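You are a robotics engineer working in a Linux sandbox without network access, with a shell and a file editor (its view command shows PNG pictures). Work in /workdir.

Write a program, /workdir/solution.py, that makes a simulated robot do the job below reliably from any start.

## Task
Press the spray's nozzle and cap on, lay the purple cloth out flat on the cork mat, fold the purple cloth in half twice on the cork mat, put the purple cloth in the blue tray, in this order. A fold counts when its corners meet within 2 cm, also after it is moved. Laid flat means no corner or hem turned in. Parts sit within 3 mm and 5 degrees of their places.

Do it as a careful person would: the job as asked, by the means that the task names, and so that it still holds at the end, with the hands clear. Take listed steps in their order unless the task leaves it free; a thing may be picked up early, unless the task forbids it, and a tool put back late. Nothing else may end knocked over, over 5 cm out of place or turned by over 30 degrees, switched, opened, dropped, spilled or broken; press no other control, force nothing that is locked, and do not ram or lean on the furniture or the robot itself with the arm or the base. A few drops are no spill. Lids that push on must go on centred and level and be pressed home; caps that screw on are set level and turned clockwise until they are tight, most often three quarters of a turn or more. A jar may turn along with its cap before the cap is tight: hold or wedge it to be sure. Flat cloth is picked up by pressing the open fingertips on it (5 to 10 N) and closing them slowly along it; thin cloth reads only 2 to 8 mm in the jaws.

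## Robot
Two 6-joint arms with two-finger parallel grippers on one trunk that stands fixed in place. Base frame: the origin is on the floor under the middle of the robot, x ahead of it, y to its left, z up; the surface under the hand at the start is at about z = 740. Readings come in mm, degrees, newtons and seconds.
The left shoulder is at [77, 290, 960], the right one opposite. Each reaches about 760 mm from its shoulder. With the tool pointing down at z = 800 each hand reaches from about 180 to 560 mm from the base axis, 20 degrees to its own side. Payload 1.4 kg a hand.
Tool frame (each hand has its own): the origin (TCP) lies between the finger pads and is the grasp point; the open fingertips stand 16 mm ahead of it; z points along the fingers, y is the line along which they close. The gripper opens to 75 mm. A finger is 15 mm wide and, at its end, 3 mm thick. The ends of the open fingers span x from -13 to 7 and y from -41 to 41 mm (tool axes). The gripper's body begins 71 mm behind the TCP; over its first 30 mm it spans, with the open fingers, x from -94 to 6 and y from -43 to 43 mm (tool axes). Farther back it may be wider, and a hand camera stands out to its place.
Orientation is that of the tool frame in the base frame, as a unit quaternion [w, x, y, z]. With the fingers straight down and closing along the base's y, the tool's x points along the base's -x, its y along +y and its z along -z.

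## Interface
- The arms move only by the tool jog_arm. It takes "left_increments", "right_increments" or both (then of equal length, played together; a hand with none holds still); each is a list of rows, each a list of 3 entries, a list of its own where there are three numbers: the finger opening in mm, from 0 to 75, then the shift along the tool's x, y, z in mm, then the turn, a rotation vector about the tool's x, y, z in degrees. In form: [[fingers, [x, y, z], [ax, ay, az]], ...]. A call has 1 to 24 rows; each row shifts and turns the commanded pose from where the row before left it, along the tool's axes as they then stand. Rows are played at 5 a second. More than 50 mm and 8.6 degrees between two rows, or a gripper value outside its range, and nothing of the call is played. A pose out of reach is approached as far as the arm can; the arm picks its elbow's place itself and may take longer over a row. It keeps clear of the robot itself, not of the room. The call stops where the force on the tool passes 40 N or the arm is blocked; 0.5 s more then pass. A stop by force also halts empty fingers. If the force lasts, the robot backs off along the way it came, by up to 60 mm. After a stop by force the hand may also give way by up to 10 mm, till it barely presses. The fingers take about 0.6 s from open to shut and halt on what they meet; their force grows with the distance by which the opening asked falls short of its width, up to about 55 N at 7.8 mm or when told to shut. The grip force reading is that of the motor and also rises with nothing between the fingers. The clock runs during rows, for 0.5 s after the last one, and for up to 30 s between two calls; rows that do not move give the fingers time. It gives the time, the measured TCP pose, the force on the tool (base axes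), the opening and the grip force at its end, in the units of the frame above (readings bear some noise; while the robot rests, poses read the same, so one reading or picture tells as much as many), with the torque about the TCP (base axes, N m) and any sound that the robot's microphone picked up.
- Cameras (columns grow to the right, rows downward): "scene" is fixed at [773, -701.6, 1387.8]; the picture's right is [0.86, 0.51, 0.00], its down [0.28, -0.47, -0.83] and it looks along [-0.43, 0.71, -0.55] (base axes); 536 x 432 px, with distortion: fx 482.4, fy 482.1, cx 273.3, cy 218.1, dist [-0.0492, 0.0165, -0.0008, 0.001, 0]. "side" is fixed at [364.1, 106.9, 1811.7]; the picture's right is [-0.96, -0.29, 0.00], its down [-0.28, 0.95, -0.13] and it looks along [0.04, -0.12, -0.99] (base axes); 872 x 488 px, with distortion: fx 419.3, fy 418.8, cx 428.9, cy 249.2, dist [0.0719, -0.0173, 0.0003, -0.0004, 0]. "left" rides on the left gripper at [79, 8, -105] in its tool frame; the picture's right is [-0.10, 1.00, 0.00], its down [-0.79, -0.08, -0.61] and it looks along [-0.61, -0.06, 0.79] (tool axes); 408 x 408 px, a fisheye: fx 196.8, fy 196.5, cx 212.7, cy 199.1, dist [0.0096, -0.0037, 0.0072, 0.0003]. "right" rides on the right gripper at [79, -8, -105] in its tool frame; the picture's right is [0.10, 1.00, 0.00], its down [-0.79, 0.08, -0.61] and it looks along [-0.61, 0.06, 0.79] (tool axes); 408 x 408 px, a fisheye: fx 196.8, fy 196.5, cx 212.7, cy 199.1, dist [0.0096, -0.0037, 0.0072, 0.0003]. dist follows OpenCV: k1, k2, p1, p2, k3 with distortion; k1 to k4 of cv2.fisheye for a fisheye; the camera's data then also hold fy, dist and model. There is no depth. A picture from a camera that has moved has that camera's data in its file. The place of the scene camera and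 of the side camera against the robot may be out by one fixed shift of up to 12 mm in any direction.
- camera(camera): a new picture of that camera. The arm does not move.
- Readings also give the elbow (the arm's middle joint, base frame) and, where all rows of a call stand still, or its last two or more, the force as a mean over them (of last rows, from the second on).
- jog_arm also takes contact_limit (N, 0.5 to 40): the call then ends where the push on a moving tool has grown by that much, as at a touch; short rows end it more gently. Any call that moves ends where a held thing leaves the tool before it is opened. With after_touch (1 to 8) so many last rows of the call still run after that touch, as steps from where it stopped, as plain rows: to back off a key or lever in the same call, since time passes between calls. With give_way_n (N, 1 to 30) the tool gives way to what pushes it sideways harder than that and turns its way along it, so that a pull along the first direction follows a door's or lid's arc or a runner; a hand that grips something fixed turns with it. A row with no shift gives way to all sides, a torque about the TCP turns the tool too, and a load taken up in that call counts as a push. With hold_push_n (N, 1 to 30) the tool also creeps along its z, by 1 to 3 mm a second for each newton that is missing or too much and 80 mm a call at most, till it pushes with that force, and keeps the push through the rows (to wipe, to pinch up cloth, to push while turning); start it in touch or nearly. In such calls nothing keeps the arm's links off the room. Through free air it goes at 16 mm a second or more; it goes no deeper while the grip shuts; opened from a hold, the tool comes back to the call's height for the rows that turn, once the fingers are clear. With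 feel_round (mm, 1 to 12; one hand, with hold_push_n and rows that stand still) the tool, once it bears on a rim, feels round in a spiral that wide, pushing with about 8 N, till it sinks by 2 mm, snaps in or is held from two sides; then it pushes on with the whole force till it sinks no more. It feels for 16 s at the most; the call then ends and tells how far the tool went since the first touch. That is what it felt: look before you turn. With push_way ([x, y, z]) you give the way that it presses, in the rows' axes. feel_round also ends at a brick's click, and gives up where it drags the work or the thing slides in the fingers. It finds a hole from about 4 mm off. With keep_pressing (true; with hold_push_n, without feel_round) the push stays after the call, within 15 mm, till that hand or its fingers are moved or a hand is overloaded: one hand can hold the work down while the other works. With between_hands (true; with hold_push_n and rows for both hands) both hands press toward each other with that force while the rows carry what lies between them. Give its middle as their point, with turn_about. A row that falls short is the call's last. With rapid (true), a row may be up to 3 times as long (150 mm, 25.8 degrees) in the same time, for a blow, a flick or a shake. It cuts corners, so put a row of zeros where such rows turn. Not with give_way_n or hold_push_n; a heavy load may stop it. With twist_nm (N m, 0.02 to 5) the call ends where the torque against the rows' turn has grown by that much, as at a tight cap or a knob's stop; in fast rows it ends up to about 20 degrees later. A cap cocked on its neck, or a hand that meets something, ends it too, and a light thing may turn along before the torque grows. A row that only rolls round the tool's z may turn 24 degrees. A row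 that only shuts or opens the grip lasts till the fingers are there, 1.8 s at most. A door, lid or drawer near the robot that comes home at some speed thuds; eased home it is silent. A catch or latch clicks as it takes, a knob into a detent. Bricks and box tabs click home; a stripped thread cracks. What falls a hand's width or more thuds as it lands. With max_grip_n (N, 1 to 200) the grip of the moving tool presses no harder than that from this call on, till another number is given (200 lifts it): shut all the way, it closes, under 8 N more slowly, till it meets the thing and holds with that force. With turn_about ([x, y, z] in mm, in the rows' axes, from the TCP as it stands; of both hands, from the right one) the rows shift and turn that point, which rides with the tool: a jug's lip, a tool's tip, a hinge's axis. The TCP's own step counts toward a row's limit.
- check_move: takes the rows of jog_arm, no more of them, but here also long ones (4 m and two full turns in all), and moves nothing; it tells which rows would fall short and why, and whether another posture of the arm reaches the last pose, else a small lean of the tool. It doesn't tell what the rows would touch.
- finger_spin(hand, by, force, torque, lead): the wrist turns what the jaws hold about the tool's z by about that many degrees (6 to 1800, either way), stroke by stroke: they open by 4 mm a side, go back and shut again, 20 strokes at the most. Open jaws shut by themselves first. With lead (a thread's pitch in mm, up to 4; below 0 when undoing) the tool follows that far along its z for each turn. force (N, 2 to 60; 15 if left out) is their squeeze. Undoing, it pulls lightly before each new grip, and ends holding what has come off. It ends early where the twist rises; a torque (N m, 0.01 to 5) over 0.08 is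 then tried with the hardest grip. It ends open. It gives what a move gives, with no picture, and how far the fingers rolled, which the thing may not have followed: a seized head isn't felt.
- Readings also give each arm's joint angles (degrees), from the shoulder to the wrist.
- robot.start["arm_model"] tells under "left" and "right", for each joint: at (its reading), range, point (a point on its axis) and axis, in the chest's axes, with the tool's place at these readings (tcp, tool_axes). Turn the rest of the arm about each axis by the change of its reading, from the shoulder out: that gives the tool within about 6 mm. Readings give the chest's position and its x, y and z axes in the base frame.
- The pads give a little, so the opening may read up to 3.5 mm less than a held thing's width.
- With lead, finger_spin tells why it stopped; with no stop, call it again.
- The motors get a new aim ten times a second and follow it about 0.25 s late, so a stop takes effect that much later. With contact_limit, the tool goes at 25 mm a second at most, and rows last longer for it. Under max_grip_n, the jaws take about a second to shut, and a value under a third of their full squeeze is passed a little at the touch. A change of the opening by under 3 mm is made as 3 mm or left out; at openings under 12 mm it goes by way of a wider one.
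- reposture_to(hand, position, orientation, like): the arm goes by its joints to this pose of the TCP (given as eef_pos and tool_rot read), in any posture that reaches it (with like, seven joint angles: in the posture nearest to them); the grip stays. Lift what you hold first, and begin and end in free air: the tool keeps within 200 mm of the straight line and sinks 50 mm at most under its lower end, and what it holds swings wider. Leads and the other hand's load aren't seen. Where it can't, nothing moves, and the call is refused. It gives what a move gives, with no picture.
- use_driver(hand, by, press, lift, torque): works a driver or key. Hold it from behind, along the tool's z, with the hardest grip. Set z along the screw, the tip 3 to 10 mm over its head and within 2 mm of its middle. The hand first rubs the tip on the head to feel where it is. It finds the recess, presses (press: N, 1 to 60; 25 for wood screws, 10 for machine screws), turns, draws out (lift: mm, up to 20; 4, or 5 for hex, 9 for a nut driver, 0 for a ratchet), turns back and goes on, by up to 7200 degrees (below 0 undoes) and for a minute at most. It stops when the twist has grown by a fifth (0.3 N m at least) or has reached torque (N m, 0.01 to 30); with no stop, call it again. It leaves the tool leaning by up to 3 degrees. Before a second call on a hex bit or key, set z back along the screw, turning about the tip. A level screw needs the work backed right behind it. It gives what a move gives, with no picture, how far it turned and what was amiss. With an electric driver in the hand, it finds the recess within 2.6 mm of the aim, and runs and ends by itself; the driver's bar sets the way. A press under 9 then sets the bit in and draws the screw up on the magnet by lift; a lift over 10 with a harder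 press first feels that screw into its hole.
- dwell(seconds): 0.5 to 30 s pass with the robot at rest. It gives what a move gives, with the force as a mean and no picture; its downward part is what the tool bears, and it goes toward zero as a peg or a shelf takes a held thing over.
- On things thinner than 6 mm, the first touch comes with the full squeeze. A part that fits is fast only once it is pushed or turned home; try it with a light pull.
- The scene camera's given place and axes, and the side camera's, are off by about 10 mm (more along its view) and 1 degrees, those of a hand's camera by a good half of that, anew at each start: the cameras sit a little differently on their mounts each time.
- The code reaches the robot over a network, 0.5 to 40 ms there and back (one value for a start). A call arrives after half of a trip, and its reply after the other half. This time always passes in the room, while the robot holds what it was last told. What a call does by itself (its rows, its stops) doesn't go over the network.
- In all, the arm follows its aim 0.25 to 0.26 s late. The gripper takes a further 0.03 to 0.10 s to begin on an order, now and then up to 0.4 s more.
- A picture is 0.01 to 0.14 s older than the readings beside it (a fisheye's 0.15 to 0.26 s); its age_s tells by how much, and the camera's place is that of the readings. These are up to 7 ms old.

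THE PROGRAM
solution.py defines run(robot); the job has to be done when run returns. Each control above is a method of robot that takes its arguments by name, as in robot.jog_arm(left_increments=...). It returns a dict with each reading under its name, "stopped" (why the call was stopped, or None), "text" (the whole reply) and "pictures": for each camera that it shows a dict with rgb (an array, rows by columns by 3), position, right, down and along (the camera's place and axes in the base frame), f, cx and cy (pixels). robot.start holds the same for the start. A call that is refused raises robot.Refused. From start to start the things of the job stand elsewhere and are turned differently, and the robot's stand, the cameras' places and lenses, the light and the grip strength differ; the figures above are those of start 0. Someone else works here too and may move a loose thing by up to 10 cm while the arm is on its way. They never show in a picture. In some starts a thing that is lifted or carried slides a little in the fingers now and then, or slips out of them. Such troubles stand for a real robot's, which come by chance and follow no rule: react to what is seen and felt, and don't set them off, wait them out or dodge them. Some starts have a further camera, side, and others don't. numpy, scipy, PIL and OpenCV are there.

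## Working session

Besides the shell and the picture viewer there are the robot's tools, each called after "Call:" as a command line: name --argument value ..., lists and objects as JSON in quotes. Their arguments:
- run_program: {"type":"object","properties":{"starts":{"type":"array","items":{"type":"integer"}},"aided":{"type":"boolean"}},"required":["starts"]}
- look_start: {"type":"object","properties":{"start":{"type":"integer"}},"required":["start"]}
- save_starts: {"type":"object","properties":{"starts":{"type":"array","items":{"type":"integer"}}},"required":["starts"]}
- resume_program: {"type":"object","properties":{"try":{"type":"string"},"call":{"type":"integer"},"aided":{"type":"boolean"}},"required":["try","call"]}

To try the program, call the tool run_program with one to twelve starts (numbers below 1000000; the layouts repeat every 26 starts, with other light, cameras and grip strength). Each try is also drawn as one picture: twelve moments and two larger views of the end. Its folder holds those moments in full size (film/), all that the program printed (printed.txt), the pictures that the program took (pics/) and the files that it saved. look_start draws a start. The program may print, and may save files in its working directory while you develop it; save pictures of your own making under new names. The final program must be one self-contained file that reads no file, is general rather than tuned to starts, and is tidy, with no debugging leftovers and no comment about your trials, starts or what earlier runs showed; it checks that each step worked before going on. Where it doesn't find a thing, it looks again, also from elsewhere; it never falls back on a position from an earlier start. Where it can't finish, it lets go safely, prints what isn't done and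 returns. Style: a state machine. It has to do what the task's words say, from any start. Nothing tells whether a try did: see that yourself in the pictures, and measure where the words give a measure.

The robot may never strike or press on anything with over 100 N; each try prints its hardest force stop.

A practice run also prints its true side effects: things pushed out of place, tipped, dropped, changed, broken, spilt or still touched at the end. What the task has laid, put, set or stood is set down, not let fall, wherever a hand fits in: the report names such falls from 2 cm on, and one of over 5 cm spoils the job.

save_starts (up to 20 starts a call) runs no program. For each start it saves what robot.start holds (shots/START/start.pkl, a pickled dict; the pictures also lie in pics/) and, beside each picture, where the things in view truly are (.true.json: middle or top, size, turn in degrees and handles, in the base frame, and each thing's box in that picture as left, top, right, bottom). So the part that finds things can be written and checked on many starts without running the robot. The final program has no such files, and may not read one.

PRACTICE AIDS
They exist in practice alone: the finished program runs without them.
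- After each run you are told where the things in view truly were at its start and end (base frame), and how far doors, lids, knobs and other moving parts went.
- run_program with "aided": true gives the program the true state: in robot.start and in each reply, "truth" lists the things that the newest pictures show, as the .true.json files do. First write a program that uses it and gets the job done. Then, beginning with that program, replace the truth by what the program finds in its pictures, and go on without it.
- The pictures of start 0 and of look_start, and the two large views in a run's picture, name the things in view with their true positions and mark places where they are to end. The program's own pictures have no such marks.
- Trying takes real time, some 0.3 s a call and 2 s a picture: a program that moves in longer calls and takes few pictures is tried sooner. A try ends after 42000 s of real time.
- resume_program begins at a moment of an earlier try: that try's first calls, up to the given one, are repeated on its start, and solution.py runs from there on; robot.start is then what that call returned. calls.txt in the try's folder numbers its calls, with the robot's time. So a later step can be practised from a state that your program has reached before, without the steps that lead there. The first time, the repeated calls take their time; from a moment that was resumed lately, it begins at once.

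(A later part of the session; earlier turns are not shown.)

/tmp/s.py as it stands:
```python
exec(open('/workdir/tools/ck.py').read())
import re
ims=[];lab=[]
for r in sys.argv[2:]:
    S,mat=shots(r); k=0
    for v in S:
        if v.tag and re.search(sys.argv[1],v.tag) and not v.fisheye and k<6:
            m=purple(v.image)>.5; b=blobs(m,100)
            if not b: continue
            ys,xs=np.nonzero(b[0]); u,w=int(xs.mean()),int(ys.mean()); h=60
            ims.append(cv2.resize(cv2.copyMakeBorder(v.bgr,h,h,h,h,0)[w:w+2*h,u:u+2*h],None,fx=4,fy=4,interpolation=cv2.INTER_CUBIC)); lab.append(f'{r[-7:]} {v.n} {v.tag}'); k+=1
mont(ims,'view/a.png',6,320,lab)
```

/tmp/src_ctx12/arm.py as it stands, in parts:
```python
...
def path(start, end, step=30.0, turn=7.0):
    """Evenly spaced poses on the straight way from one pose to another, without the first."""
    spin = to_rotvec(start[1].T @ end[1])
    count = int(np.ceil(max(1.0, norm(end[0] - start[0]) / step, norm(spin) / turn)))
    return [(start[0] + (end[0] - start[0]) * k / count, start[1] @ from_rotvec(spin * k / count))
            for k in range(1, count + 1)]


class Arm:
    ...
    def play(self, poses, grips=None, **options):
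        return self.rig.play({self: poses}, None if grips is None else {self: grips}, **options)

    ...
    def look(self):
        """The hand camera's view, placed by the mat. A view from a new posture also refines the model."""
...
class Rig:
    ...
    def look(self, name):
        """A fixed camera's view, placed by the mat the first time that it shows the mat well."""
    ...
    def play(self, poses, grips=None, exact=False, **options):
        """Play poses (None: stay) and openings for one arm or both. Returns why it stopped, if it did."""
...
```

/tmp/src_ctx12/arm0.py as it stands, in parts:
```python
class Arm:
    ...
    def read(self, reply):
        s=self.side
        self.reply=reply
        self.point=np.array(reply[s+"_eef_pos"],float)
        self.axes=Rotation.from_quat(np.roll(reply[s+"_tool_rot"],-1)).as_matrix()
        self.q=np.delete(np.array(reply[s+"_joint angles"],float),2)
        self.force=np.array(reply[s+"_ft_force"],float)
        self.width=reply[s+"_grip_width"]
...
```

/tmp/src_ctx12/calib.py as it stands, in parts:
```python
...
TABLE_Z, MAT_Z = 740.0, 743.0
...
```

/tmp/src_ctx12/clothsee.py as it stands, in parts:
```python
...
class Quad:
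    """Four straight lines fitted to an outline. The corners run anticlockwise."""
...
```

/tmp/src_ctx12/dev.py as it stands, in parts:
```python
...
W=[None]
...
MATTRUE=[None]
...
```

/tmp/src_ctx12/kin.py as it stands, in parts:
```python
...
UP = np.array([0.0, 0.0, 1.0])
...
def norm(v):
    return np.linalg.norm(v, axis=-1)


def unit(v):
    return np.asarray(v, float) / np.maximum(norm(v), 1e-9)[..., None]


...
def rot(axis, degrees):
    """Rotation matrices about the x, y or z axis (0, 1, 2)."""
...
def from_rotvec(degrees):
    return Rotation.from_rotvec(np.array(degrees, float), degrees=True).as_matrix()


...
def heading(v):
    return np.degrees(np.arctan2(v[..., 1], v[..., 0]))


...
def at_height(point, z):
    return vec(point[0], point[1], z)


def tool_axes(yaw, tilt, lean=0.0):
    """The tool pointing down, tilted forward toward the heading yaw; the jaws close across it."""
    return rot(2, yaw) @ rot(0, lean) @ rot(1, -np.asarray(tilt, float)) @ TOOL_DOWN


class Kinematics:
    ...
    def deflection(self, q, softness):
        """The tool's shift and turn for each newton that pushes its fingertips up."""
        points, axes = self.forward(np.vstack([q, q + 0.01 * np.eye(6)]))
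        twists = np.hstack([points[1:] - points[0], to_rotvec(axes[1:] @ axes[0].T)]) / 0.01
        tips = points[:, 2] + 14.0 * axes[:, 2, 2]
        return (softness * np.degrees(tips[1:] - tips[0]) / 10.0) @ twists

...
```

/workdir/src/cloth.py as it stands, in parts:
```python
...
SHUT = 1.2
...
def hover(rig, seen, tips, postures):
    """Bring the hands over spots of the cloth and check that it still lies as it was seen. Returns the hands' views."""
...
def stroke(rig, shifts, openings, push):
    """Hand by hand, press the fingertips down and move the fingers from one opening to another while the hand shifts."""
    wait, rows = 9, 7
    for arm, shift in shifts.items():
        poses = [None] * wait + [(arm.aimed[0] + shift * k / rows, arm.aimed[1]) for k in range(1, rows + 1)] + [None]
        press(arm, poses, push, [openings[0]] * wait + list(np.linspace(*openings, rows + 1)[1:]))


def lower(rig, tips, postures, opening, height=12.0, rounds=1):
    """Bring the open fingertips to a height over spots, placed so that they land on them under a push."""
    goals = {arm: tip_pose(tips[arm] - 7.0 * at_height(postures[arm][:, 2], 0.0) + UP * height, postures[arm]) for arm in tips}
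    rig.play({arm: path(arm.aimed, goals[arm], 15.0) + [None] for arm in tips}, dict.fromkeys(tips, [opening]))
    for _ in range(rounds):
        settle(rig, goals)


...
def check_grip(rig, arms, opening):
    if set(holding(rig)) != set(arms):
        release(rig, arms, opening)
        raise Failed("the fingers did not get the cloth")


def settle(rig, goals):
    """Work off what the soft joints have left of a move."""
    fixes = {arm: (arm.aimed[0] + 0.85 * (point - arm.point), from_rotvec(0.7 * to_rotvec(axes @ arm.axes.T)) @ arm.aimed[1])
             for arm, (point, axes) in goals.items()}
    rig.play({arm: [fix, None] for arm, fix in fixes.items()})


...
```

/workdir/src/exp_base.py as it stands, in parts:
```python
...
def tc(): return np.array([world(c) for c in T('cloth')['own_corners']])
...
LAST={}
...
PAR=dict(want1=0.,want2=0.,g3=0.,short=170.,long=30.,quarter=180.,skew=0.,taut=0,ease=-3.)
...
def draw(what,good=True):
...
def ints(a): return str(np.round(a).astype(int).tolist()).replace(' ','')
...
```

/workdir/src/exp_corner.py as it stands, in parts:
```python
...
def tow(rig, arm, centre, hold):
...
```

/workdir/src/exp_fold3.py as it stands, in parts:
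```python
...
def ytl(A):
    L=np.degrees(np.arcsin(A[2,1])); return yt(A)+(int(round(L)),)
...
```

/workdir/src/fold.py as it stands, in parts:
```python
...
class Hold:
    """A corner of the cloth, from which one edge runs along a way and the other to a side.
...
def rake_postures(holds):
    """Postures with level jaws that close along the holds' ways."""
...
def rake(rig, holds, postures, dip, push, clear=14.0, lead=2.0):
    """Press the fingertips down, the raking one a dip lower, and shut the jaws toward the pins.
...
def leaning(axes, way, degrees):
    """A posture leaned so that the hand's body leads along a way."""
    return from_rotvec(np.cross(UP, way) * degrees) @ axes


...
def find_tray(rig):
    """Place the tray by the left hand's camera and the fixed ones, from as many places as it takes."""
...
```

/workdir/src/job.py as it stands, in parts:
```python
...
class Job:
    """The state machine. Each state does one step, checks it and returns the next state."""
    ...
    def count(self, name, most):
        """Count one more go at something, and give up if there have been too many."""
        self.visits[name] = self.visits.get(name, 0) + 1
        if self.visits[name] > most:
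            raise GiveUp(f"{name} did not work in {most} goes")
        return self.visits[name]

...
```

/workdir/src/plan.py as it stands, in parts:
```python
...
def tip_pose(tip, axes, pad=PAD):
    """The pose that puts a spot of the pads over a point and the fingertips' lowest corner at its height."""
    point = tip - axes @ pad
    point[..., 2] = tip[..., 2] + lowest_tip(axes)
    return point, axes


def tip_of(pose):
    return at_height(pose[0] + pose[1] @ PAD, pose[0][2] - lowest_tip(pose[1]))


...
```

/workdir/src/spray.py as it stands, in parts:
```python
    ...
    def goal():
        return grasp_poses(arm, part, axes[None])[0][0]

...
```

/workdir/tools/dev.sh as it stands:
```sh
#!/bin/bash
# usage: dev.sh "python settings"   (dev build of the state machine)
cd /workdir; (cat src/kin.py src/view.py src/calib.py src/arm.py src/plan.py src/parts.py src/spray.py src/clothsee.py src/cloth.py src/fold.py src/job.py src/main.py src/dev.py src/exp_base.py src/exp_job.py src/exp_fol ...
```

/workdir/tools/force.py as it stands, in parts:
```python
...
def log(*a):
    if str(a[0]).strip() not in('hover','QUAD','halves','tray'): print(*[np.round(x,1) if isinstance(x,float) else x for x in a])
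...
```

```bash
cd /workdir && for r in runs/102_* runs/103_*; do echo $r; cut -c1-170 $r/dev.txt | head -30; done; tools/py /tmp/s.py 'rake|tow|free' 102_start0 103_start0
```

```text
runs/102_start0
[230] VARIANT {}
[235] STATE stow_cloth 318.3
[239]    hover left (-35, 25) 0.0
[239]    corner [-3,2] 0:[7,11,8] 1:[15,9,1] 2:[4,8,1] 3:[6,-1,1]
[244]     rake w4.8 (-35, 26, 0) grip [6,-4,3] DAB-C [7,-4,22] [10,-11,9] [7,-8,0] max 23
[246]     tow w4.8 (-11, 20, 0) grip [-16,-71,-11] DAB-C [31,67,31] [36,62,17] [31,65,8] max 80
[248]     tow w4.8 (25, 19, 1) grip [-33,-198,-29] DAB-C [44,203,49] [52,201,35] [45,201,25] max 213
[250]     tow w4.8 (25, 20, 0) grip [-19,-196,-67] DAB-C [31,200,88] [39,199,74] [33,198,64] max 220
[252]     tow w4.8 (25, 21, 0) grip [-77,-201,-64] DAB-C [89,206,86] [97,204,72] [91,204,61] max 240
[254]     tow w4.8 (25, 37, 0) grip [-99,-183,-12] DAB-C [107,184,39] [118,184,27] [115,185,16] max 220
[257]     free w39.9 (25, 39, 0) grip [-105,-185,-73] DAB-C [103,208,26] [112,203,15] [116,186,9] max 234
[257] STATE check_tray 357.9
[263]    QUAD tray area 0.2 sides [168.6 273.7  37.3 172.4] gaps [11.  36.   8.5  4. ] wob 19.7
[263]    TRUE tray 0.24 top 796.0 sides [234. 220.  18.  15.] z [24. -2.  7. 13.]
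[263]    MISS2 tray max 234 first ['[-9,5,11]', '[-116,-186,-9]'] second ['[-103,-208,-26]', '[4,-17,-6]']
[263] PRINT the cloth does not lie folded in the tray: laying it out again
[263] END 364.2 {'finding the mat': 1, 'finding the tray': 1, 'laying the cloth flat': 4, 'folding the cloth': 1, 'putting the cloth in the tray': 1}
runs/103_start0
[230] VARIANT {'how3': 'far', 'depth3': 40.0, 'push3': 20.0, 'inset3': 36.0}
[235] STATE stow_cloth 318.3
[239]    hover left (-80, 25) 0.0
[239]    corner [0,1] 0:[4,13,8] 1:[12,11,1] 2:[1,9,1] 3:[3,0,1]
[243]    rake [('l', 40.0, (-80, 25), '[-3,1,0]', 7.8, 12)]
[244]     rake w7.8 (-80, 26, -2) grip [23,-20,7] DAB-C [-12,-5,28] [-7,-10,-2] [-6,0,1] max 30
[246]     tow w4.2 (-45, 19, 0) grip [19,-68,-21] DAB-C [1,44,49] [8,49,14] [1,53,16] max 65
[248]     tow w4.2 (6, 20, -1) grip [51,-106,-42] DAB-C [-22,106,70] [-19,111,34] [-29,110,37] max 128
[250]     tow w4.2 (25, 20, 0) grip [78,-74,-72] DAB-C [-50,85,100] [-50,90,65] [-58,84,67] max 140
[252]     tow w4.2 (15, 21, 0) grip [7,-99,-72] DAB-C [22,104,101] [24,109,66] [15,105,68] max 146
[254]     tow w4.2 (8, 33, 0) grip [-95,-136,-18] DAB-C [120,136,55] [128,143,21] [120,139,20] max 193
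[257]     free w36.3 (8, 34, -1) grip [-100,-154,-64] DAB-C [110,163,38] [138,163,4] [135,159,4] max 214
[257] STATE check_tray 346.8
[263]    QUAD tray area 0.28 sides [184.9 140.8 125.2 214.9] gaps [34.6 16.8  3.5  2. ] wob 19.0
[263]    TRUE tray 0.32 top 784.0 sides [201. 209.   5.  44.] z [36. -2.  2.  2.]
[263]    MISS2 tray max 214 first ['[-28,0,34]', '[-135,-159,-4]'] second ['[-110,-163,-38]', '[-3,-4,0]']
[263] PRINT the cloth does not lie folded in the tray: laying it out again
[263] END 353.1 {'finding the mat': 1, 'finding the tray': 1, 'laying the cloth flat': 4, 'folding the cloth': 1, 'putting the cloth in the tray': 1}
```

View /workdir/view/a.png

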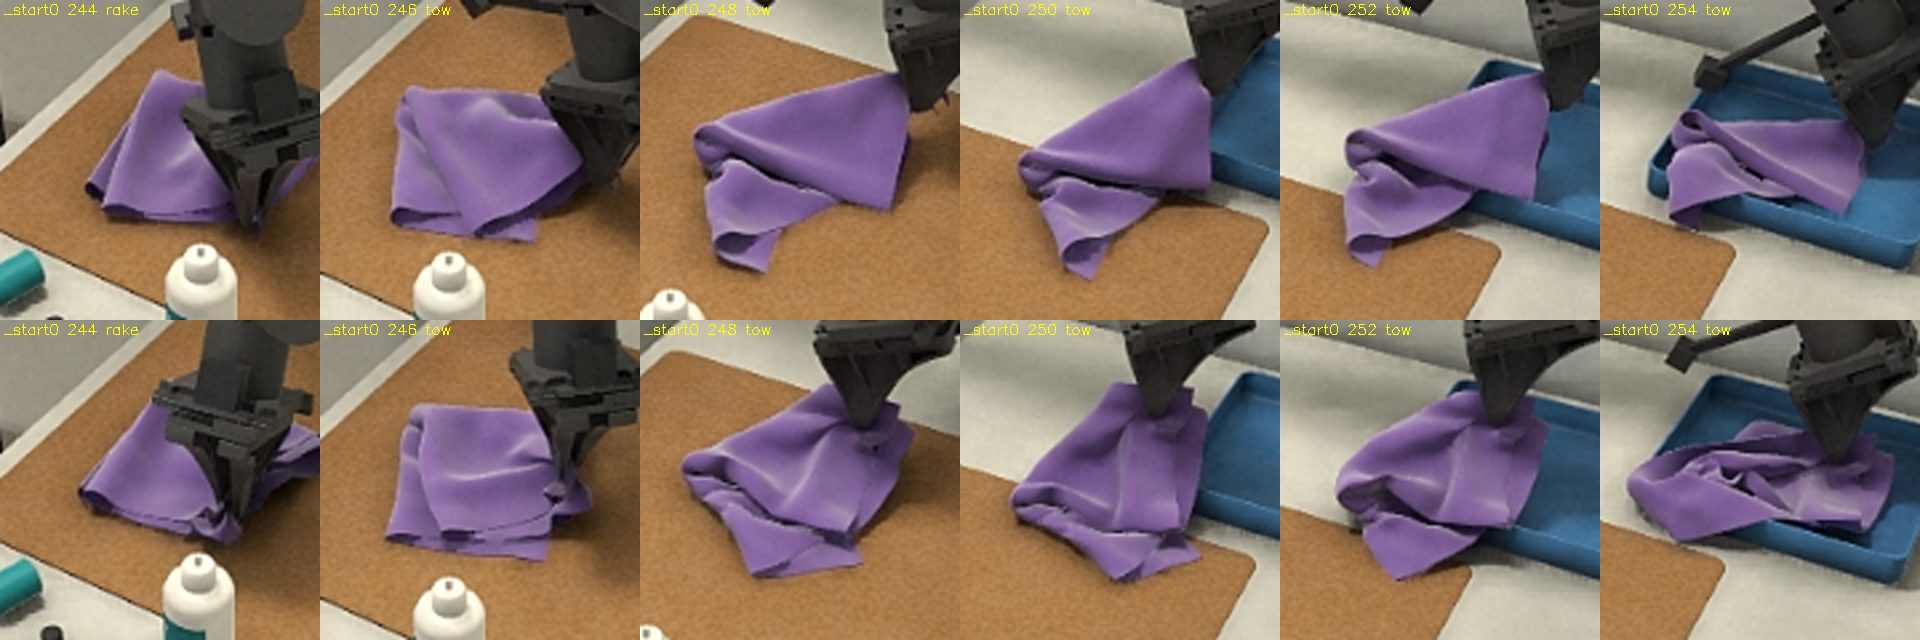

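```bash
cd /workdir && cat > src/exp_tow.py <<'E'
def pinch_crease(rig, seen, arm, offset):
    """Take the twice folded cloth by its last crease, at an offset from the middle toward the loose end. Returns the way that it faces."""
    quad = Quad(seen)
    side = np.cross(quad.ways, UP)[:, 1].argmax()
    way, spot = unit(np.cross(quad.ways[side], UP)), quad.corners[side] + quad.ways[side] / 2.0 - offset * unit(quad.ways[side])
    hold = Hold(seen.points[norm(seen.points - spot).argmin()], -way, np.cross(way, UP), PAR['in3'])
    hold.inset = 0.0
    spots, postures, cost = rake_postures({arm: hold})
    hover(rig, seen, spots, postures)
    stack('before', arm)
    rake(rig, {arm: hold}, postures, PAR['dip3'], PAR['push3'], 26.0, PAR['lead3'])
    check_grip(rig, [arm], 40.0)
    stack('rake', arm)
    return way

def stack(tag,arm):
    if MATTRUE[0] is None: return log('   ',tag,ytl(arm.axes))
    W[0].rig.look('scene').tag=tag; C=tc(); (a,b),(c,d)=LAST['prs']; C=C[[a,b,d,c]]
    log('   ',tag,f'w{arm.width}',ytl(arm.axes),'grip',ints(C[3]-tip_of(arm.pose)),'DAB-C',*[ints(p-C[3]) for p in C[:3]],'max',int(norm(C[:,None]-C).max()))

def stow_cloth(self):
    rig = self.rig
    self.count("putting the cloth in the tray", 10)
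    if rig.tray is None or PAR['refind']: rig.tray = find_tray(rig)
    draw('stow')
    offset = np.clip(750.0 - rig.tray.centre[0], 15.0, PAR['g3'])
    tow(rig, self.left, pinch_crease(rig, self.seen, self.left, offset), offset)
    return self.check_tray
Job.stow_cloth = stow_cloth
PAR.update(dip3=4.5,push3=14.,lead3=3.,refind=0)
E
EXTRA=src/exp_tow.py tools/dev.sh "NOSPRAY=1;NOREC=1;TMAX=900;STOP=('finish','open_square','look_at_cloth','check_tray');PAR.update(quarter=220);TAG='r104';VARIANTS=[dict(),dict(in3=36.)]" && tools/py tools/force.py 0,9 stow_cloth quarter 2>&1 | tail -12; rm -rf /tmp/var_r104_*
```

```text
>> stow_cloth -> check_tray cpu 0.5
===== 9 [538. -70. 743.]
   FAKE out of reach left [458.4 -53.6 875.1] -2.2
    before (0, 17, 0)
   rake [('l', 26.0, (0, 18), '[-1,-3,-4]', 2.5, 0)]
    rake (1, 17, -3)
    tow (-22, 25, 0)
    tow (-9, 42, 0)
    tow (-1, 45, 0)
    tow (-11, 48, 10)
    free (-11, 48, 10)
>> stow_cloth -> check_tray cpu 0.5
```

Call:
resume_program --try "100_start0" --call 230 --aided true

```text
start 0: the program ran to its end; ended at 345 s after 26 calls; force stops 0; side effects: none; picture: runs/104_start0/film.png
truly, at the start (base frame, mm): screen spray bottle middle [486.0, -245.0, 797.0], turned -74.0 degrees; black spray nozzle middle [389.0, -268.0, 748.0], turned 77.0 degrees; teal spray cap middle [341.0, -250.0, 753.0], turned 71.0 degrees; purple cloth middle [371.0, 322.0, 759.0], its own corners [[451.0, 321.0, 743.0], [423.0, 248.0, 741.0], [302.0, 335.0, 741.0], [381.0, 419.0, 741.0]], 24% lying open; cork mat top [438.0, -20.0, 743.0], turned -90.0 degrees; blue tray top [633.0, 310.0, 744.0], turned -90.0 degrees; new display middle [391.0, -406.0, 755.0], turned -90.0 degrees; cracked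 display middle [458.0, -557.0, 775.0], turned -90.0 degrees; blue keypad cover middle [458.0, -583.0, 777.0], turned -90.0 degrees; small parts board middle [463.0, -406.0, 746.0], turned -90.0 degrees; red scrap tray middle [463.0, -751.0, 752.0], turned -90.0 degrees
truly, at the end (base frame, mm): screen spray bottle middle [486.0, -245.0, 797.0], turned -74.0 degrees; black spray nozzle middle [389.0, -268.0, 748.0], turned 77.0 degrees; teal spray cap middle [341.0, -250.0, 753.0], turned 71.0 degrees; purple cloth middle [618.0, 311.0, 749.0], its own corners [[696.0, 263.0, 751.0], [674.0, 237.0, 745.0], [695.0, 247.0, 745.0], [697.0, 247.0, 745.0]], 26% lying open; cork mat top [438.0, -20.0, 743.0], turned -90.0 degrees; blue tray top [633.0, 310.0, 744.0], turned -90.0 degrees; blue tray middle [633.0, 310.0, 755.0], turned -90.0 degrees; new display middle [391.0, -406.0, 755.0], turned -90.0 degrees; small parts board middle [463.0, -406.0, 746.0], turned -90.0 degrees; cracked display middle [458.0, -557.0, 775.0], turned -90.0 degrees; blue keypad cover middle [458.0, -583.0, 777.0], turned -90.0 degrees
```

Call:
resume_program --try "100_start0" --call 230 --aided true

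```text
start 0: the program ran to its end; ended at 345 s after 26 calls; force stops 0; side effects: none; picture: runs/105_start0/film.png
truly, at the start (base frame, mm): screen spray bottle middle [486.0, -245.0, 797.0], turned -74.0 degrees; black spray nozzle middle [389.0, -268.0, 748.0], turned 77.0 degrees; teal spray cap middle [341.0, -250.0, 753.0], turned 71.0 degrees; purple cloth middle [371.0, 322.0, 759.0], its own corners [[451.0, 321.0, 743.0], [423.0, 248.0, 741.0], [302.0, 335.0, 741.0], [381.0, 419.0, 741.0]], 24% lying open; cork mat top [438.0, -20.0, 743.0], turned -90.0 degrees; blue tray top [633.0, 310.0, 744.0], turned -90.0 degrees; new display middle [391.0, -406.0, 755.0], turned -90.0 degrees; cracked display middle [458.0, -557.0, 775.0], turned -90.0 degrees; blue keypad cover middle [458.0, -583.0, 777.0], turned -90.0 degrees; small parts board middle [463.0, -406.0, 746.0], turned -90.0 degrees; red scrap tray middle [463.0, -751.0, 752.0], turned -90.0 degrees
truly, at the end (base frame, mm): screen spray bottle middle [486.0, -245.0, 797.0], turned -74.0 degrees; black spray nozzle middle [389.0, -268.0, 748.0], turned 77.0 degrees; teal spray cap middle [341.0, -250.0, 753.0], turned 71.0 degrees; purple cloth middle [617.0, 322.0, 749.0], its own corners [[700.0, 279.0, 752.0], [677.0, 255.0, 745.0], [700.0, 264.0, 745.0], [703.0, 266.0, 745.0]], 27% lying open; cork mat top [438.0, -20.0, 743.0], turned -90.0 degrees; blue tray top [633.0, 310.0, 744.0], turned -90.0 degrees; blue tray middle [633.0, 310.0, 755.0], turned -90.0 degrees; new display middle [391.0, -406.0, 755.0], turned -90.0 degrees; small parts board middle [463.0, -406.0, 746.0], turned -90.0 degrees; cracked display middle [458.0, -557.0, 775.0],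 turned -90.0 degrees; blue keypad cover middle [458.0, -583.0, 777.0], turned -90.0 degrees
```

```bash
cd /workdir && for r in runs/104_* runs/105_*; do echo $r; cut -c1-170 $r/dev.txt | grep -v -E "STATE|END|hover" | head -30; done; tools/py /tmp/s.py 'rake|tow|free' 104_start0 105_start0
```

```text
runs/104_start0
[230] VARIANT {}
[240]     before w74.7 (11, 12, 0) grip [34,-131,-72] DAB-C [7,3,7] [10,-9,0] [11,0,0] max 14
[244]    rake [('l', 26.0, (11, 12), '[4,-1,3]', 7.6, 7)]
[245]     rake w7.6 (10, 12, -5) grip [30,-108,-2] DAB-C [12,17,6] [14,0,0] [12,1,0] max 21
[247]     tow w6.8 (3, 25, 0) grip [30,-122,-37] DAB-C [15,21,6] [17,4,0] [14,4,0] max 26
[249]     tow w6.8 (1, 26, 0) grip [32,-114,-60] DAB-C [16,22,8] [18,6,0] [15,6,0] max 28
[251]     tow w6.8 (0, 26, 0) grip [32,-113,-51] DAB-C [19,28,6] [22,12,0] [20,13,0] max 34
[253]     tow w6.8 (-4, 31, 8) grip [19,-131,-13] DAB-C [22,26,6] [24,10,0] [21,10,0] max 34
[256]     free w19.9 (-6, 32, 10) grip [13,-143,-61] DAB-C [22,26,6] [23,10,0] [21,10,0] max 34
runs/105_start0
[230] VARIANT {'in3': 36.0}
[240]     before w74.7 (11, 12, 0) grip [34,-128,-72] DAB-C [7,3,7] [10,-9,0] [11,0,0] max 14
[244]    rake [('l', 36.0, (11, 12), '[5,1,2]', 6.8, 6)]
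[245]     rake w6.8 (11, 12, -5) grip [25,-105,-1] DAB-C [10,9,7] [13,-5,0] [12,0,0] max 15
[247]     tow w6.7 (4, 25, 0) grip [32,-108,-38] DAB-C [14,22,6] [19,8,0] [15,6,0] max 26
[249]     tow w6.7 (2, 26, 0) grip [31,-103,-60] DAB-C [18,25,9] [23,14,0] [20,11,-1] max 32
[251]     tow w6.7 (1, 26, 0) grip [31,-100,-51] DAB-C [20,31,7] [25,18,0] [22,15,0] max 37
[253]     tow w6.7 (-5, 31, 9) grip [19,-121,-13] DAB-C [24,29,7] [27,15,0] [24,13,0] max 38
[256]     free w19.6 (-6, 33, 10) grip [15,-125,-61] DAB-C [23,24,7] [26,11,0] [23,9,0] max 33
```

View /workdir/view/a.png

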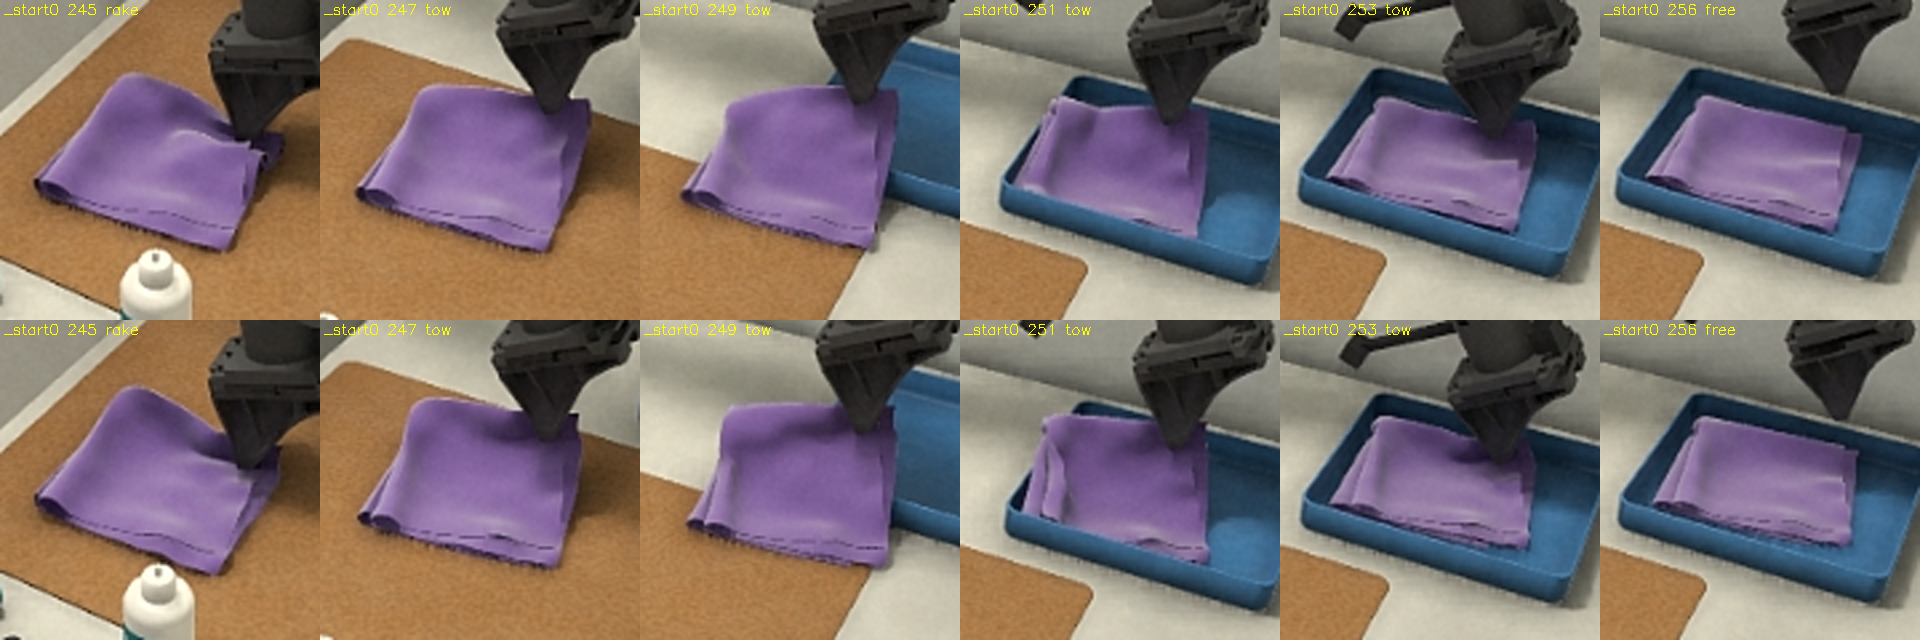

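```bash
cd /workdir && grep -n "def tip_pose" -A8 src/*.py | head -30; grep -n "def tip_of" -A5 src/plan.py src/kin.py src/arm.py src/spray.py| head; cat src/plan.py | sed -n 1,163p
```

```text
src/plan.py:37:def tip_pose(tip, axes, pad=PAD):
src/plan.py-38-    """The pose that puts a spot of the pads over a point and the fingertips' lowest corner at its height."""
src/plan.py-39-    point = tip - axes @ pad
src/plan.py-40-    point[..., 2] = tip[..., 2] + lowest_tip(axes)
src/plan.py-41-    return point, axes
src/plan.py-42-
src/plan.py-43-
src/plan.py-44-def tip_of(pose):
src/plan.py-45-    return at_height(pose[0] + pose[1] @ PAD, pose[0][2] - lowest_tip(pose[1]))
src/plan.py:44:def tip_of(pose):
src/plan.py-45-    return at_height(pose[0] + pose[1] @ PAD, pose[0][2] - lowest_tip(pose[1]))
src/plan.py-46-
src/plan.py-47-
src/plan.py-48-def balls(arm, point, axes):
src/plan.py-49-    """Centres of balls that cover the hand and the forearm."""


# ---------------------------------------------------------------- choosing postures

PAD = vec(2.0, 0.0, 16.0)
HAND_BALLS = np.array([[-14, 20, -25, 14], [-40, 22, -55, 20], [-76, 34, -90, 22], [-20, 34, -90, 22],
                       [-26, 72, -118, 18], [-66, 58, -118, 18]], float)
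HAND_BALLS = np.vstack([HAND_BALLS, HAND_BALLS * [1, -1, 1, 1],
                        [[-44, 0, -150, 48], [-52, 0, -200, 64], [40, 0, -135, 14], [80, 0, -104, 22]]])
BALL_RADII = np.concatenate([HAND_BALLS[:, 3], [40.0, 36.0, 36.0, 36.0, 50.0, 62.0]])
ARM_RADII = BALL_RADII + np.concatenate([np.zeros(len(HAND_BALLS)), [34.0, 22.0, 8.0, 0.0, 0.0, 0.0]])
CHEST_X, CHEST_TOP = 165.0, 960.0
# Room round the mat that is not the job's (low and high corner): wall, parts board, repair stand, leaflet.
KEEP_OUT = np.array([[[-900, 480, 0], [900, 900, 2000]], [[-85, -500, 0], [135, -328, 757]],
                     [[-85, -900, 0], [135, -500, 782]], [[162, -900, 0], [360, -353, 1005]]], float)
YAWS, TILTS = (grid.ravel() for grid in np.meshgrid(np.arange(-180.0, 180.0, 7.5), np.arange(-20.0, 76.0, 5.0)))
POSTURES = tool_axes(YAWS, TILTS)
EASINGS = np.array([from_rotvec([x, y, 0.0]) @ rot(2, z) for x in range(-70, 71, 10) for y in range(-70, 71, 10)
                    for z in (-90, -65, -45, -30, -15, 0, 15, 30, 45, 65, 90) if np.hypot(x, y) < 75.0])


def angle_between(a, b):
    return np.degrees(np.arccos(np.clip(((a * b).sum((-1, -2)) - 1.0) / 2.0, -1.0, 1.0)))


def halfway(a, b):
    """The postures midway between others."""
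    left, _, right = np.linalg.svd(a + b)
    return left @ right


def lowest_tip(axes):
    """How far the fingertips reach below the TCP."""
    return -axes[..., 2, 2] * 16.0 + np.maximum(-axes[..., 2, 0] * 7.0, axes[..., 2, 0] * 13.0)


def tip_pose(tip, axes, pad=PAD):
    """The pose that puts a spot of the pads over a point and the fingertips' lowest corner at its height."""
    point = tip - axes @ pad
    point[..., 2] = tip[..., 2] + lowest_tip(axes)
    return point, axes


def tip_of(pose):
    return at_height(pose[0] + pose[1] @ PAD, pose[0][2] - lowest_tip(pose[1]))


def balls(arm, point, axes):
    """Centres of balls that cover the hand and the forearm."""
    _, elbow, wrist, hand = arm.kin.chain(arm.kin.inverse(point, axes))[:4]
    links = [elbow + (wrist - elbow) * share for share in (0.0, 0.25, 0.5, 0.75, 1.0)] + [(wrist + hand) / 2]
    return np.concatenate([point[..., None, :] + HAND_BALLS[:, :3] @ np.swapaxes(axes, -1, -2), np.stack(links, -2)], -2)


def gap(first, second):
    """The least distance between two sets of balls."""
    squares = (first ** 2).sum(-1)[..., None] + (second ** 2).sum(-1)[..., None, :] - 2.0 * first @ np.swapaxes(second, -1, -2)
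    return (np.sqrt(np.abs(squares)) - ARM_RADII[:, None] - ARM_RADII).min((-1, -2))


def headroom(centres, rig, posts=None):
    """The least distance of balls from the bench, the chest, the room kept out of, the tray's rim and upright posts."""
    x, y, z = np.moveaxis(centres, -1, 0)
    chest = np.hypot(np.maximum(x - CHEST_X, 0.0), np.maximum(z - CHEST_TOP, 0.0))
    room = np.minimum(z - TABLE_Z, chest)
    local = np.concatenate([rig.mat.local(centres), z[..., None]], -1)
    for low, high in KEEP_OUT:
        room = np.minimum(room, norm(np.maximum(np.maximum(low - local, local - high), 0.0)))
    if rig.tray is not None:
        beside = np.abs(np.abs(rig.tray.local(centres)).max(-1) - Tray.HALF)
        room = np.minimum(room, np.hypot(np.maximum(beside - 3.0, 0.0), np.maximum(z - Tray.RIM, 0.0)))
    for place, radius, top in (rig.posts if posts is None else posts).values():
        beside = np.maximum(norm(centres[..., :2] - place[:2]) - radius, 0.0)
        room = np.minimum(room, np.hypot(beside, np.maximum(z - top, 0.0)))
    return (room - BALL_RADII).min(-1)


def strain(arm, point, axes, lifts=(0.0,), spare=3.0, posts=None):
    """A cost for what poses lack of reach and room, also when lifted; 1000 or more if they cannot be taken."""
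    cost = 0.0
    for lift in lifts:
        margin = arm.margin(point + UP * lift, axes)
        room = headroom(balls(arm, point + UP * lift, axes), arm.rig, posts)
        cost = cost + 1000.0 * (margin < spare) + 4.0 * np.maximum(8.0 - margin, 0.0)
        cost = cost + 1000.0 * (room < 2.0) + 2.0 * np.maximum(12.0 - room, 0.0)
    return cost


def best_postures(tips, options, costs, lifts=(0.0,)):
    """The cheapest of each arm's options for its fingertips' spot that keep the arms apart, and the cost of them all."""
    arms = list(tips)
    costs = [costs[arm] + strain(arm, *tip_pose(tips[arm], options[arm]), lifts) for arm in arms]
    order = [np.argsort(cost)[:150] for cost in costs]
    if len(arms) == 1:
        return {arms[0]: options[arms[0]][order[0][0]]}, costs[0].min()
    first, second = (balls(arm, *tip_pose(tips[arm], options[arm][best])) for arm, best in zip(arms, order))
    apart = gap(first[:, None], second[None])
    total = costs[0][order[0]][:, None] + costs[1][order[1]] + 1000.0 * (apart < 30.0) + 4.0 * np.maximum(60.0 - apart, 0.0)
    picks = np.unravel_index(total.argmin(), total.shape)
    return {arm: options[arm][best[pick]] for arm, best, pick in zip(arms, order, picks)}, total.min()


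def home(arm):
    """A pose at the arm's own side, clear of the work."""
    return vec(300.0, 290.0 * arm.kin.sign, 1030.0), tool_axes(0.0, 5.0)


def joint_ways(ends, step=35.0):
    """Poses for each arm between two sets of joint angles, in equal numbers of rows, kept from dipping to the bench."""
    for count in range(1, 200):
        ways = {arm: arm.model.tool(a + (b - a) * np.linspace(0, 1, count + 1)[:, None]) for arm, (a, b) in ends.items()}
        if all(norm(np.diff(points, axis=0)).max() < step and angle_between(axes[1:], axes[:-1]).max() < 7.5
               for points, axes in ways.values()):
            break
    for points, _ in ways.values():
        points[:, 2] = np.maximum(points[:, 2], min(points[0, 2], points[-1, 2], MAT_Z + 110.0))
    return ways


def glide(rig, goals, grips=None):
    """Move hands through free air by their joints, by the shortest route that keeps them clear."""
    now = {arm: arm.kin.inverse(*arm.aim) for arm in rig.arms}
    end = {arm: arm.model.joints(*goals[arm]) if arm in goals else now[arm] for arm in rig.arms}
    rest = {arm: arm.model.joints(*home(arm)) for arm in rig.arms}
    stops = {arm: [(now[arm], now[arm]), (end[arm], end[arm]), (now[arm], end[arm])]
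             + [(rest[arm], rest[arm]), (rest[arm], end[arm]), (now[arm], rest[arm])] * (arm in goals) for arm in rig.arms}
    routes = [[now, end]] + [[now, *({rig.left: a, rig.right: b} for a, b in zip(left, right)), end]
                             for left in stops[rig.left] for right in stops[rig.right]]
    best = None
    for route in sorted(routes, key=lambda r: sum(max(np.abs(a[arm] - b[arm]).max() for arm in a) for a, b in zip(r, r[1:]))):
        legs = [joint_ways({arm: (a[arm], b[arm]) for arm in a}) for a, b in zip(route, route[1:])
                if any(a[arm] is not b[arm] for arm in a)]
        if not legs:
            return None
        ways = {arm: [np.concatenate([leg[arm][k][1:] for leg in legs]) for k in (0, 1)] for arm in rig.arms}
        covers = [balls(arm, *ways[arm]) for arm in rig.arms]
        room = np.min([gap(*covers) - 35.0] + [headroom(cover, rig) for arm, cover in zip(rig.arms, covers) if arm in goals], 0)
        lack = min(15.0, room[0], room[-1]) - 1.0 - room.min()
        if best is None or lack < best[0]:
            best = lack, ways
        if lack <= 0.0:
            break
    if best[0] > 15.0:
        raise Failed("there is no clear way for the arms")
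    return rig.play({arm: list(zip(*best[1][arm])) for arm in goals}, grips)


def plan_carry(starts, ways, wishes, step=22.0):
    """Poses that lead fingertips along ways together, each hand as near as it can be to the axes wished for, and their cost."""
    last, poses, worst = starts, {arm: [] for arm in ways}, 0.0
    for k in range(len(next(iter(ways.values())))):
        tips = {arm: way[k] for arm, way in ways.items()}
        options = {arm: EASINGS @ wishes[arm][k] for arm in ways}
        costs = {arm: angle_between(EASINGS, np.eye(3)) + angle_between(options[arm], last[arm][1]) ** 2 / 60.0 for arm in ways}
        postures, cost = best_postures(tips, options, costs)
        goals, worst = {arm: tip_pose(tips[arm], postures[arm]) for arm in ways}, max(worst, cost)
        count = max(len(path(last[arm], goals[arm], step)) for arm in ways)
        for arm in ways:
            start, spin = tip_of(last[arm]), to_rotvec(last[arm][1].T @ postures[arm])
            poses[arm] += [tip_pose(start + (tips[arm] - start) * share, last[arm][1] @ from_rotvec(spin * share))
                           for share in np.arange(1, count + 1) / count]
        last = goals
    return poses, worst
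```

```bash
cd /workdir && python3 - <<'E'
s=open('src/exp_tow.py').read()
a=s.index("    rake(rig, {arm: hold}"); b=s.index("    check_grip")
s=s[:a]+'''    if PAR['lean3']:
        axes = leaning(postures[arm], way, PAR['lean3'])
        out = axes[:, 1] * np.sign(axes[:, 1] @ way)
        def pose(opening, inside, height):
            return tip_pose(at_height(hold.corner, MAT_Z + height) - way * inside - out * opening / 2.0, axes)
        first = PAR['open3']
        rig.play({arm: path(arm.aimed, pose(first, -12.0, 14.0), 15.0) + [None]}, {arm: [first]})
        for _ in range(2):
            settle(rig, {arm: pose(first, -12.0, 14.0)})
        (point, nominal), (aim, aim_axes) = pose(first, -12.0, 14.0), arm.aimed
        give = arm.kin.deflection(arm.q, arm.LINK_GIVE + arm.MOTOR_GIVE)
        def command(goal, force):
            return goal[0] + aim - point - force * give[:3], from_rotvec(-force * give[3:]) @ aim_axes
        a, b = PAR['adv3']; push = PAR['push3']
        rows = [(first, -12.0, 6.0, 0.0), (first, -12.0, 0.0, 0.0), (first, -12.0, 0.0, push)] + [(first, v, 0.0, push) for v in np.linspace(-12.0, a, 5)]
        rows += [(o, v, 0.0, push) for o, v in zip(np.linspace(first, 7.0, 8)[1:], np.linspace(a, b, 8)[1:])] + [(SHUT, b, 1.0, 0.5 * push)]
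        rig.play({arm: [command(pose(*row[:3]), row[3]) for row in rows] + [None] * 3}, {arm: [row[0] for row in rows]}, exact=True, max_grip_n=200.0)
        log('   nip', ints(rot(2, -heading(hold.way)) @ (tip_of(arm.pose) - at_height(hold.corner, MAT_Z))), arm.width, round(arm.force[2]))
    else:
        rake(rig, {arm: hold}, postures, PAR['dip3'], PAR['push3'], 26.0, PAR['lead3'])
'''+s[b:]
s+="PAR.update(open3=36.,adv3=(6.,10.))\n"
open('src/exp_tow.py','w').write(s)
E
EXTRA=src/exp_tow.py tools/dev.sh "NOSPRAY=1;NOREC=1;TMAX=900;STOP=('finish','open_square','look_at_cloth','check_tray');PAR.update(quarter=220);TAG='r106';VARIANTS=[dict(lean3=40.,push3=6.,open3=30.),dict(lean3=20.,push3=8.,open3=32.,adv3=(2.,18.))]" && tools/py tools/force.py 0,9 stow_cloth quarter "dict(lean3=40.)" 2>&1 | tail -22; rm -rf /tmp/var_r106_*
```

```text
===== 0 [438. -20. 743.]
    before (0, 13, 0)
   nip [3,-4,-9] 2.5 0
    rake (8, 9, -37)
    tow (14, 21, -40)
    tow (15, 20, -40)
    tow (23, 28, -21)
    tow (14, 32, 1)
    free (14, 32, 1)
>> stow_cloth -> check_tray cpu 0.5
===== 9 [538. -70. 743.]
   FAKE out of reach left [458.4 -53.6 875.1] -2.2
    before (0, 17, 0)
   nip [2,-6,-12] 2.5 0
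    rake (11, 12, -37)
    tow (-1, 35, -36)
    tow (23, 37, -39)
    tow (41, 41, -30)
    tow (24, 46, -8)
    free (15, 49, 0)
>> stow_cloth -> check_tray cpu 0.5
```

Call:
resume_program --try "100_start0" --call 230 --aided true

```text
start 0: the program ran to its end; ended at 337 s after 16 calls; force stops 1, the hardest at 45 N; side effects: none; picture: runs/106_start0/film.png
truly, at the start (base frame, mm): screen spray bottle middle [486.0, -245.0, 797.0], turned -74.0 degrees; black spray nozzle middle [389.0, -268.0, 748.0], turned 77.0 degrees; teal spray cap middle [341.0, -250.0, 753.0], turned 71.0 degrees; purple cloth middle [371.0, 322.0, 759.0], its own corners [[451.0, 321.0, 743.0], [423.0, 248.0, 741.0], [302.0, 335.0, 741.0], [381.0, 419.0, 741.0]], 24% lying open; cork mat top [438.0, -20.0, 743.0], turned -90.0 degrees; blue tray top [633.0, 310.0, 744.0], turned -90.0 degrees; new display middle [391.0, -406.0, 755.0], turned -90.0 degrees; cracked display middle [458.0, -557.0, 775.0], turned -90.0 degrees; blue keypad cover middle [458.0, -583.0, 777.0], turned -90.0 degrees; small parts board middle [463.0, -406.0, 746.0], turned -90.0 degrees; red scrap tray middle [463.0, -751.0, 752.0], turned -90.0 degrees
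truly, at the end (base frame, mm): screen spray bottle middle [486.0, -245.0, 797.0], turned -74.0 degrees; black spray nozzle middle [389.0, -268.0, 748.0], turned 77.0 degrees; teal spray cap middle [341.0, -250.0, 753.0], turned 71.0 degrees; purple cloth middle [385.0, -70.0, 749.0], its own corners [[467.0, -113.0, 748.0], [454.0, -127.0, 744.0], [465.0, -127.0, 744.0], [467.0, -133.0, 744.0]], 26% lying open; cork mat top [438.0, -20.0, 743.0], turned -90.0 degrees; blue tray top [633.0, 310.0, 744.0], turned -90.0 degrees; new display middle [391.0, -406.0, 755.0], turned -90.0 degrees; small parts board middle [463.0, -406.0, 746.0], turned -90.0 degrees; blue tray middle [633.0, 310.0, 755.0], turned -90.0 degrees; cracked display middle [458.0, -557.0, 775.0], turned -90.0 degrees; blue keypad cover middle [458.0, -583.0, 777.0], turned -90.0 degrees
```

Call:
resume_program --try "100_start0" --call 230 --aided true

```text
start 0: the program ran to its end; ended at 350 s after 26 calls; force stops 0; side effects: none; picture: runs/107_start0/film.png
truly, at the start (base frame, mm): screen spray bottle middle [486.0, -245.0, 797.0], turned -74.0 degrees; black spray nozzle middle [389.0, -268.0, 748.0], turned 77.0 degrees; teal spray cap middle [341.0, -250.0, 753.0], turned 71.0 degrees; purple cloth middle [371.0, 322.0, 759.0], its own corners [[451.0, 321.0, 743.0], [423.0, 248.0, 741.0], [302.0, 335.0, 741.0], [381.0, 419.0, 741.0]], 24% lying open; cork mat top [438.0, -20.0, 743.0], turned -90.0 degrees; blue tray top [633.0, 310.0, 744.0], turned -90.0 degrees; new display middle [391.0, -406.0, 755.0], turned -90.0 degrees; cracked display middle [458.0, -557.0, 775.0], turned -90.0 degrees; blue keypad cover middle [458.0, -583.0, 777.0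], turned -90.0 degrees; small parts board middle [463.0, -406.0, 746.0], turned -90.0 degrees; red scrap tray middle [463.0, -751.0, 752.0], turned -90.0 degrees
truly, at the end (base frame, mm): screen spray bottle middle [486.0, -245.0, 797.0], turned -74.0 degrees; black spray nozzle middle [389.0, -268.0, 748.0], turned 77.0 degrees; teal spray cap middle [341.0, -250.0, 753.0], turned 71.0 degrees; purple cloth middle [625.0, 306.0, 749.0], its own corners [[707.0, 266.0, 750.0], [685.0, 236.0, 745.0], [698.0, 235.0, 745.0], [700.0, 236.0, 746.0]], 26% lying open; cork mat top [438.0, -20.0, 743.0], turned -90.0 degrees; blue tray top [633.0, 310.0, 744.0], turned -90.0 degrees; blue tray middle [633.0, 310.0, 755.0], turned -90.0 degrees; new display middle [391.0, -406.0, 755.0], turned -90.0 degrees; small parts board middle [463.0, -406.0, 746.0], turned -90.0 degrees; cracked display middle [458.0, -557.0, 775.0], turned -90.0 degrees; blue keypad cover middle [458.0, -583.0, 777.0], turned -90.0 degrees
```

```bash
cd /workdir && for r in runs/106_* runs/107_*; do echo $r; cut -c1-170 $r/dev.txt | grep -v -E "STATE|END|hover" | head -30; done; tools/py /tmp/s.py 'rake|tow|free' 106_start0 107_start0
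```

```text
runs/106_start0
[230] VARIANT {'lean3': 40.0, 'push3': 6.0, 'open3': 30.0}
[240]     before w74.7 (11, 12, 0) grip [34,-131,-72] DAB-C [7,3,7] [10,-9,0] [11,0,0] max 14
[244] STOP jog_arm stopped in row 10 (left hand): the force on the tool passed its limit at 45 N (the readings are from after the stop); the commanded pose is now the mea
[244]    nip [8,-1,14] 38.8 2
[246] FAILED the fingers did not get the cloth
runs/107_start0
[230] VARIANT {'lean3': 20.0, 'push3': 8.0, 'open3': 32.0, 'adv3': (2.0, 18.0)}
[240]     before w74.7 (11, 12, 0) grip [34,-131,-72] DAB-C [7,3,7] [10,-9,0] [11,0,0] max 14
[244]    nip [15,-1,2] 2.3 9
[245]     rake w2.3 (14, 12, -19) grip [33,-123,-1] DAB-C [14,23,4] [15,2,0] [11,1,0] max 27
[247]     tow w2.1 (12, 27, -20) grip [26,-133,-40] DAB-C [20,30,4] [16,1,0] [12,0,0] max 36
[249]     tow w2.1 (10, 28, -20) grip [30,-123,-60] DAB-C [19,31,5] [16,1,0] [12,-1,0] max 36
[251]     tow w2.1 (5, 29, -11) grip [42,-109,-53] DAB-C [18,35,5] [16,3,1] [14,2,0] max 39
[253]     tow w2.1 (11, 33, 2) grip [23,-133,-17] DAB-C [22,31,5] [15,0,1] [12,-1,0] max 38
[256]     free w19.6 (13, 32, 2) grip [29,-145,-56] DAB-C [22,30,5] [15,0,1] [13,-1,0] max 37
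```

View /workdir/view/a.png

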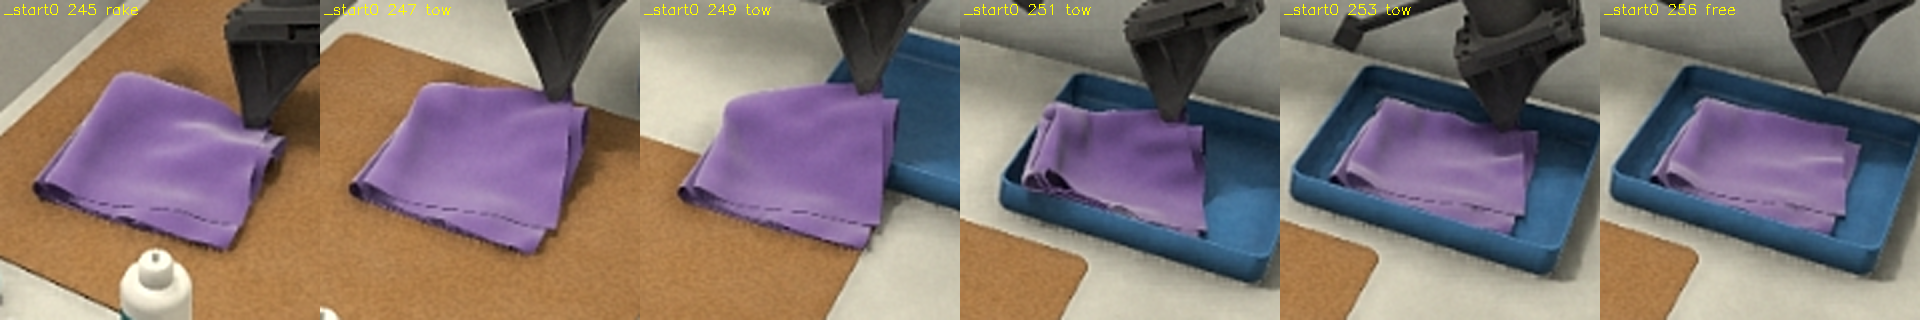

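```bash
cd /workdir && python3 - <<'E'
s=open('src/exp_tow.py').read()
s=s.replace("""    else:
        rake(rig""","""    elif PAR['dip3'] is None:
        tips = {arm: hold.corner - way * (hold.depth - 14.0) / 2.0}
        postures = {arm: tool_axes(heading(way) - 90.0, PAR['tilt3'])}
        lower(rig, tips, postures, hold.depth + 14.0, 24.0, 2)
        log('   lowered', ints(rot(2, -heading(hold.way)) @ (tip_of(arm.pose) - tips[arm])))
        stroke(rig, {arm: -way * ((hold.depth + 14.0) / 2.0 + PAR['lead3'])}, (hold.depth + 14.0, SHUT), PAR['push3'])
        log('   stroked', ints(rot(2, -heading(hold.way)) @ (tip_of(arm.pose) - hold.pin)))
    else:
        rake(rig""")
s+="PAR.update(tilt3=25.)\n"
open('src/exp_tow.py','w').write(s)
E
EXTRA=src/exp_tow.py tools/dev.sh "NOSPRAY=1;NOREC=1;TMAX=900;STOP=('finish','open_square','look_at_cloth','check_tray');PAR.update(quarter=220);TAG='r108';VARIANTS=[dict(in3=14.,dip3=None,push3=8.,lead3=2.),dict(in3=14.,dip3=2.,push3=16.)]" && tools/py tools/force.py 0 stow_cloth quarter "dict(dip3=None)" 2>&1 | tail -4; rm -rf /tmp/var_r108_*; cat > tools/tw.sh <<'E'
#!/bin/bash
cd /workdir; for r in "$@"; do for d in runs/${r}_*; do echo $d; cut -c1-150 $d/dev.txt | grep -v -E "STATE|END|hover" | head -${N:-16}; done; done; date
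E
chmod +x tools/tw.sh
```

```text
    tow (0, 25, 0)
    tow (-6, 31, 10)
    free (-6, 31, 10)
>> stow_cloth -> check_tray cpu 0.5
```

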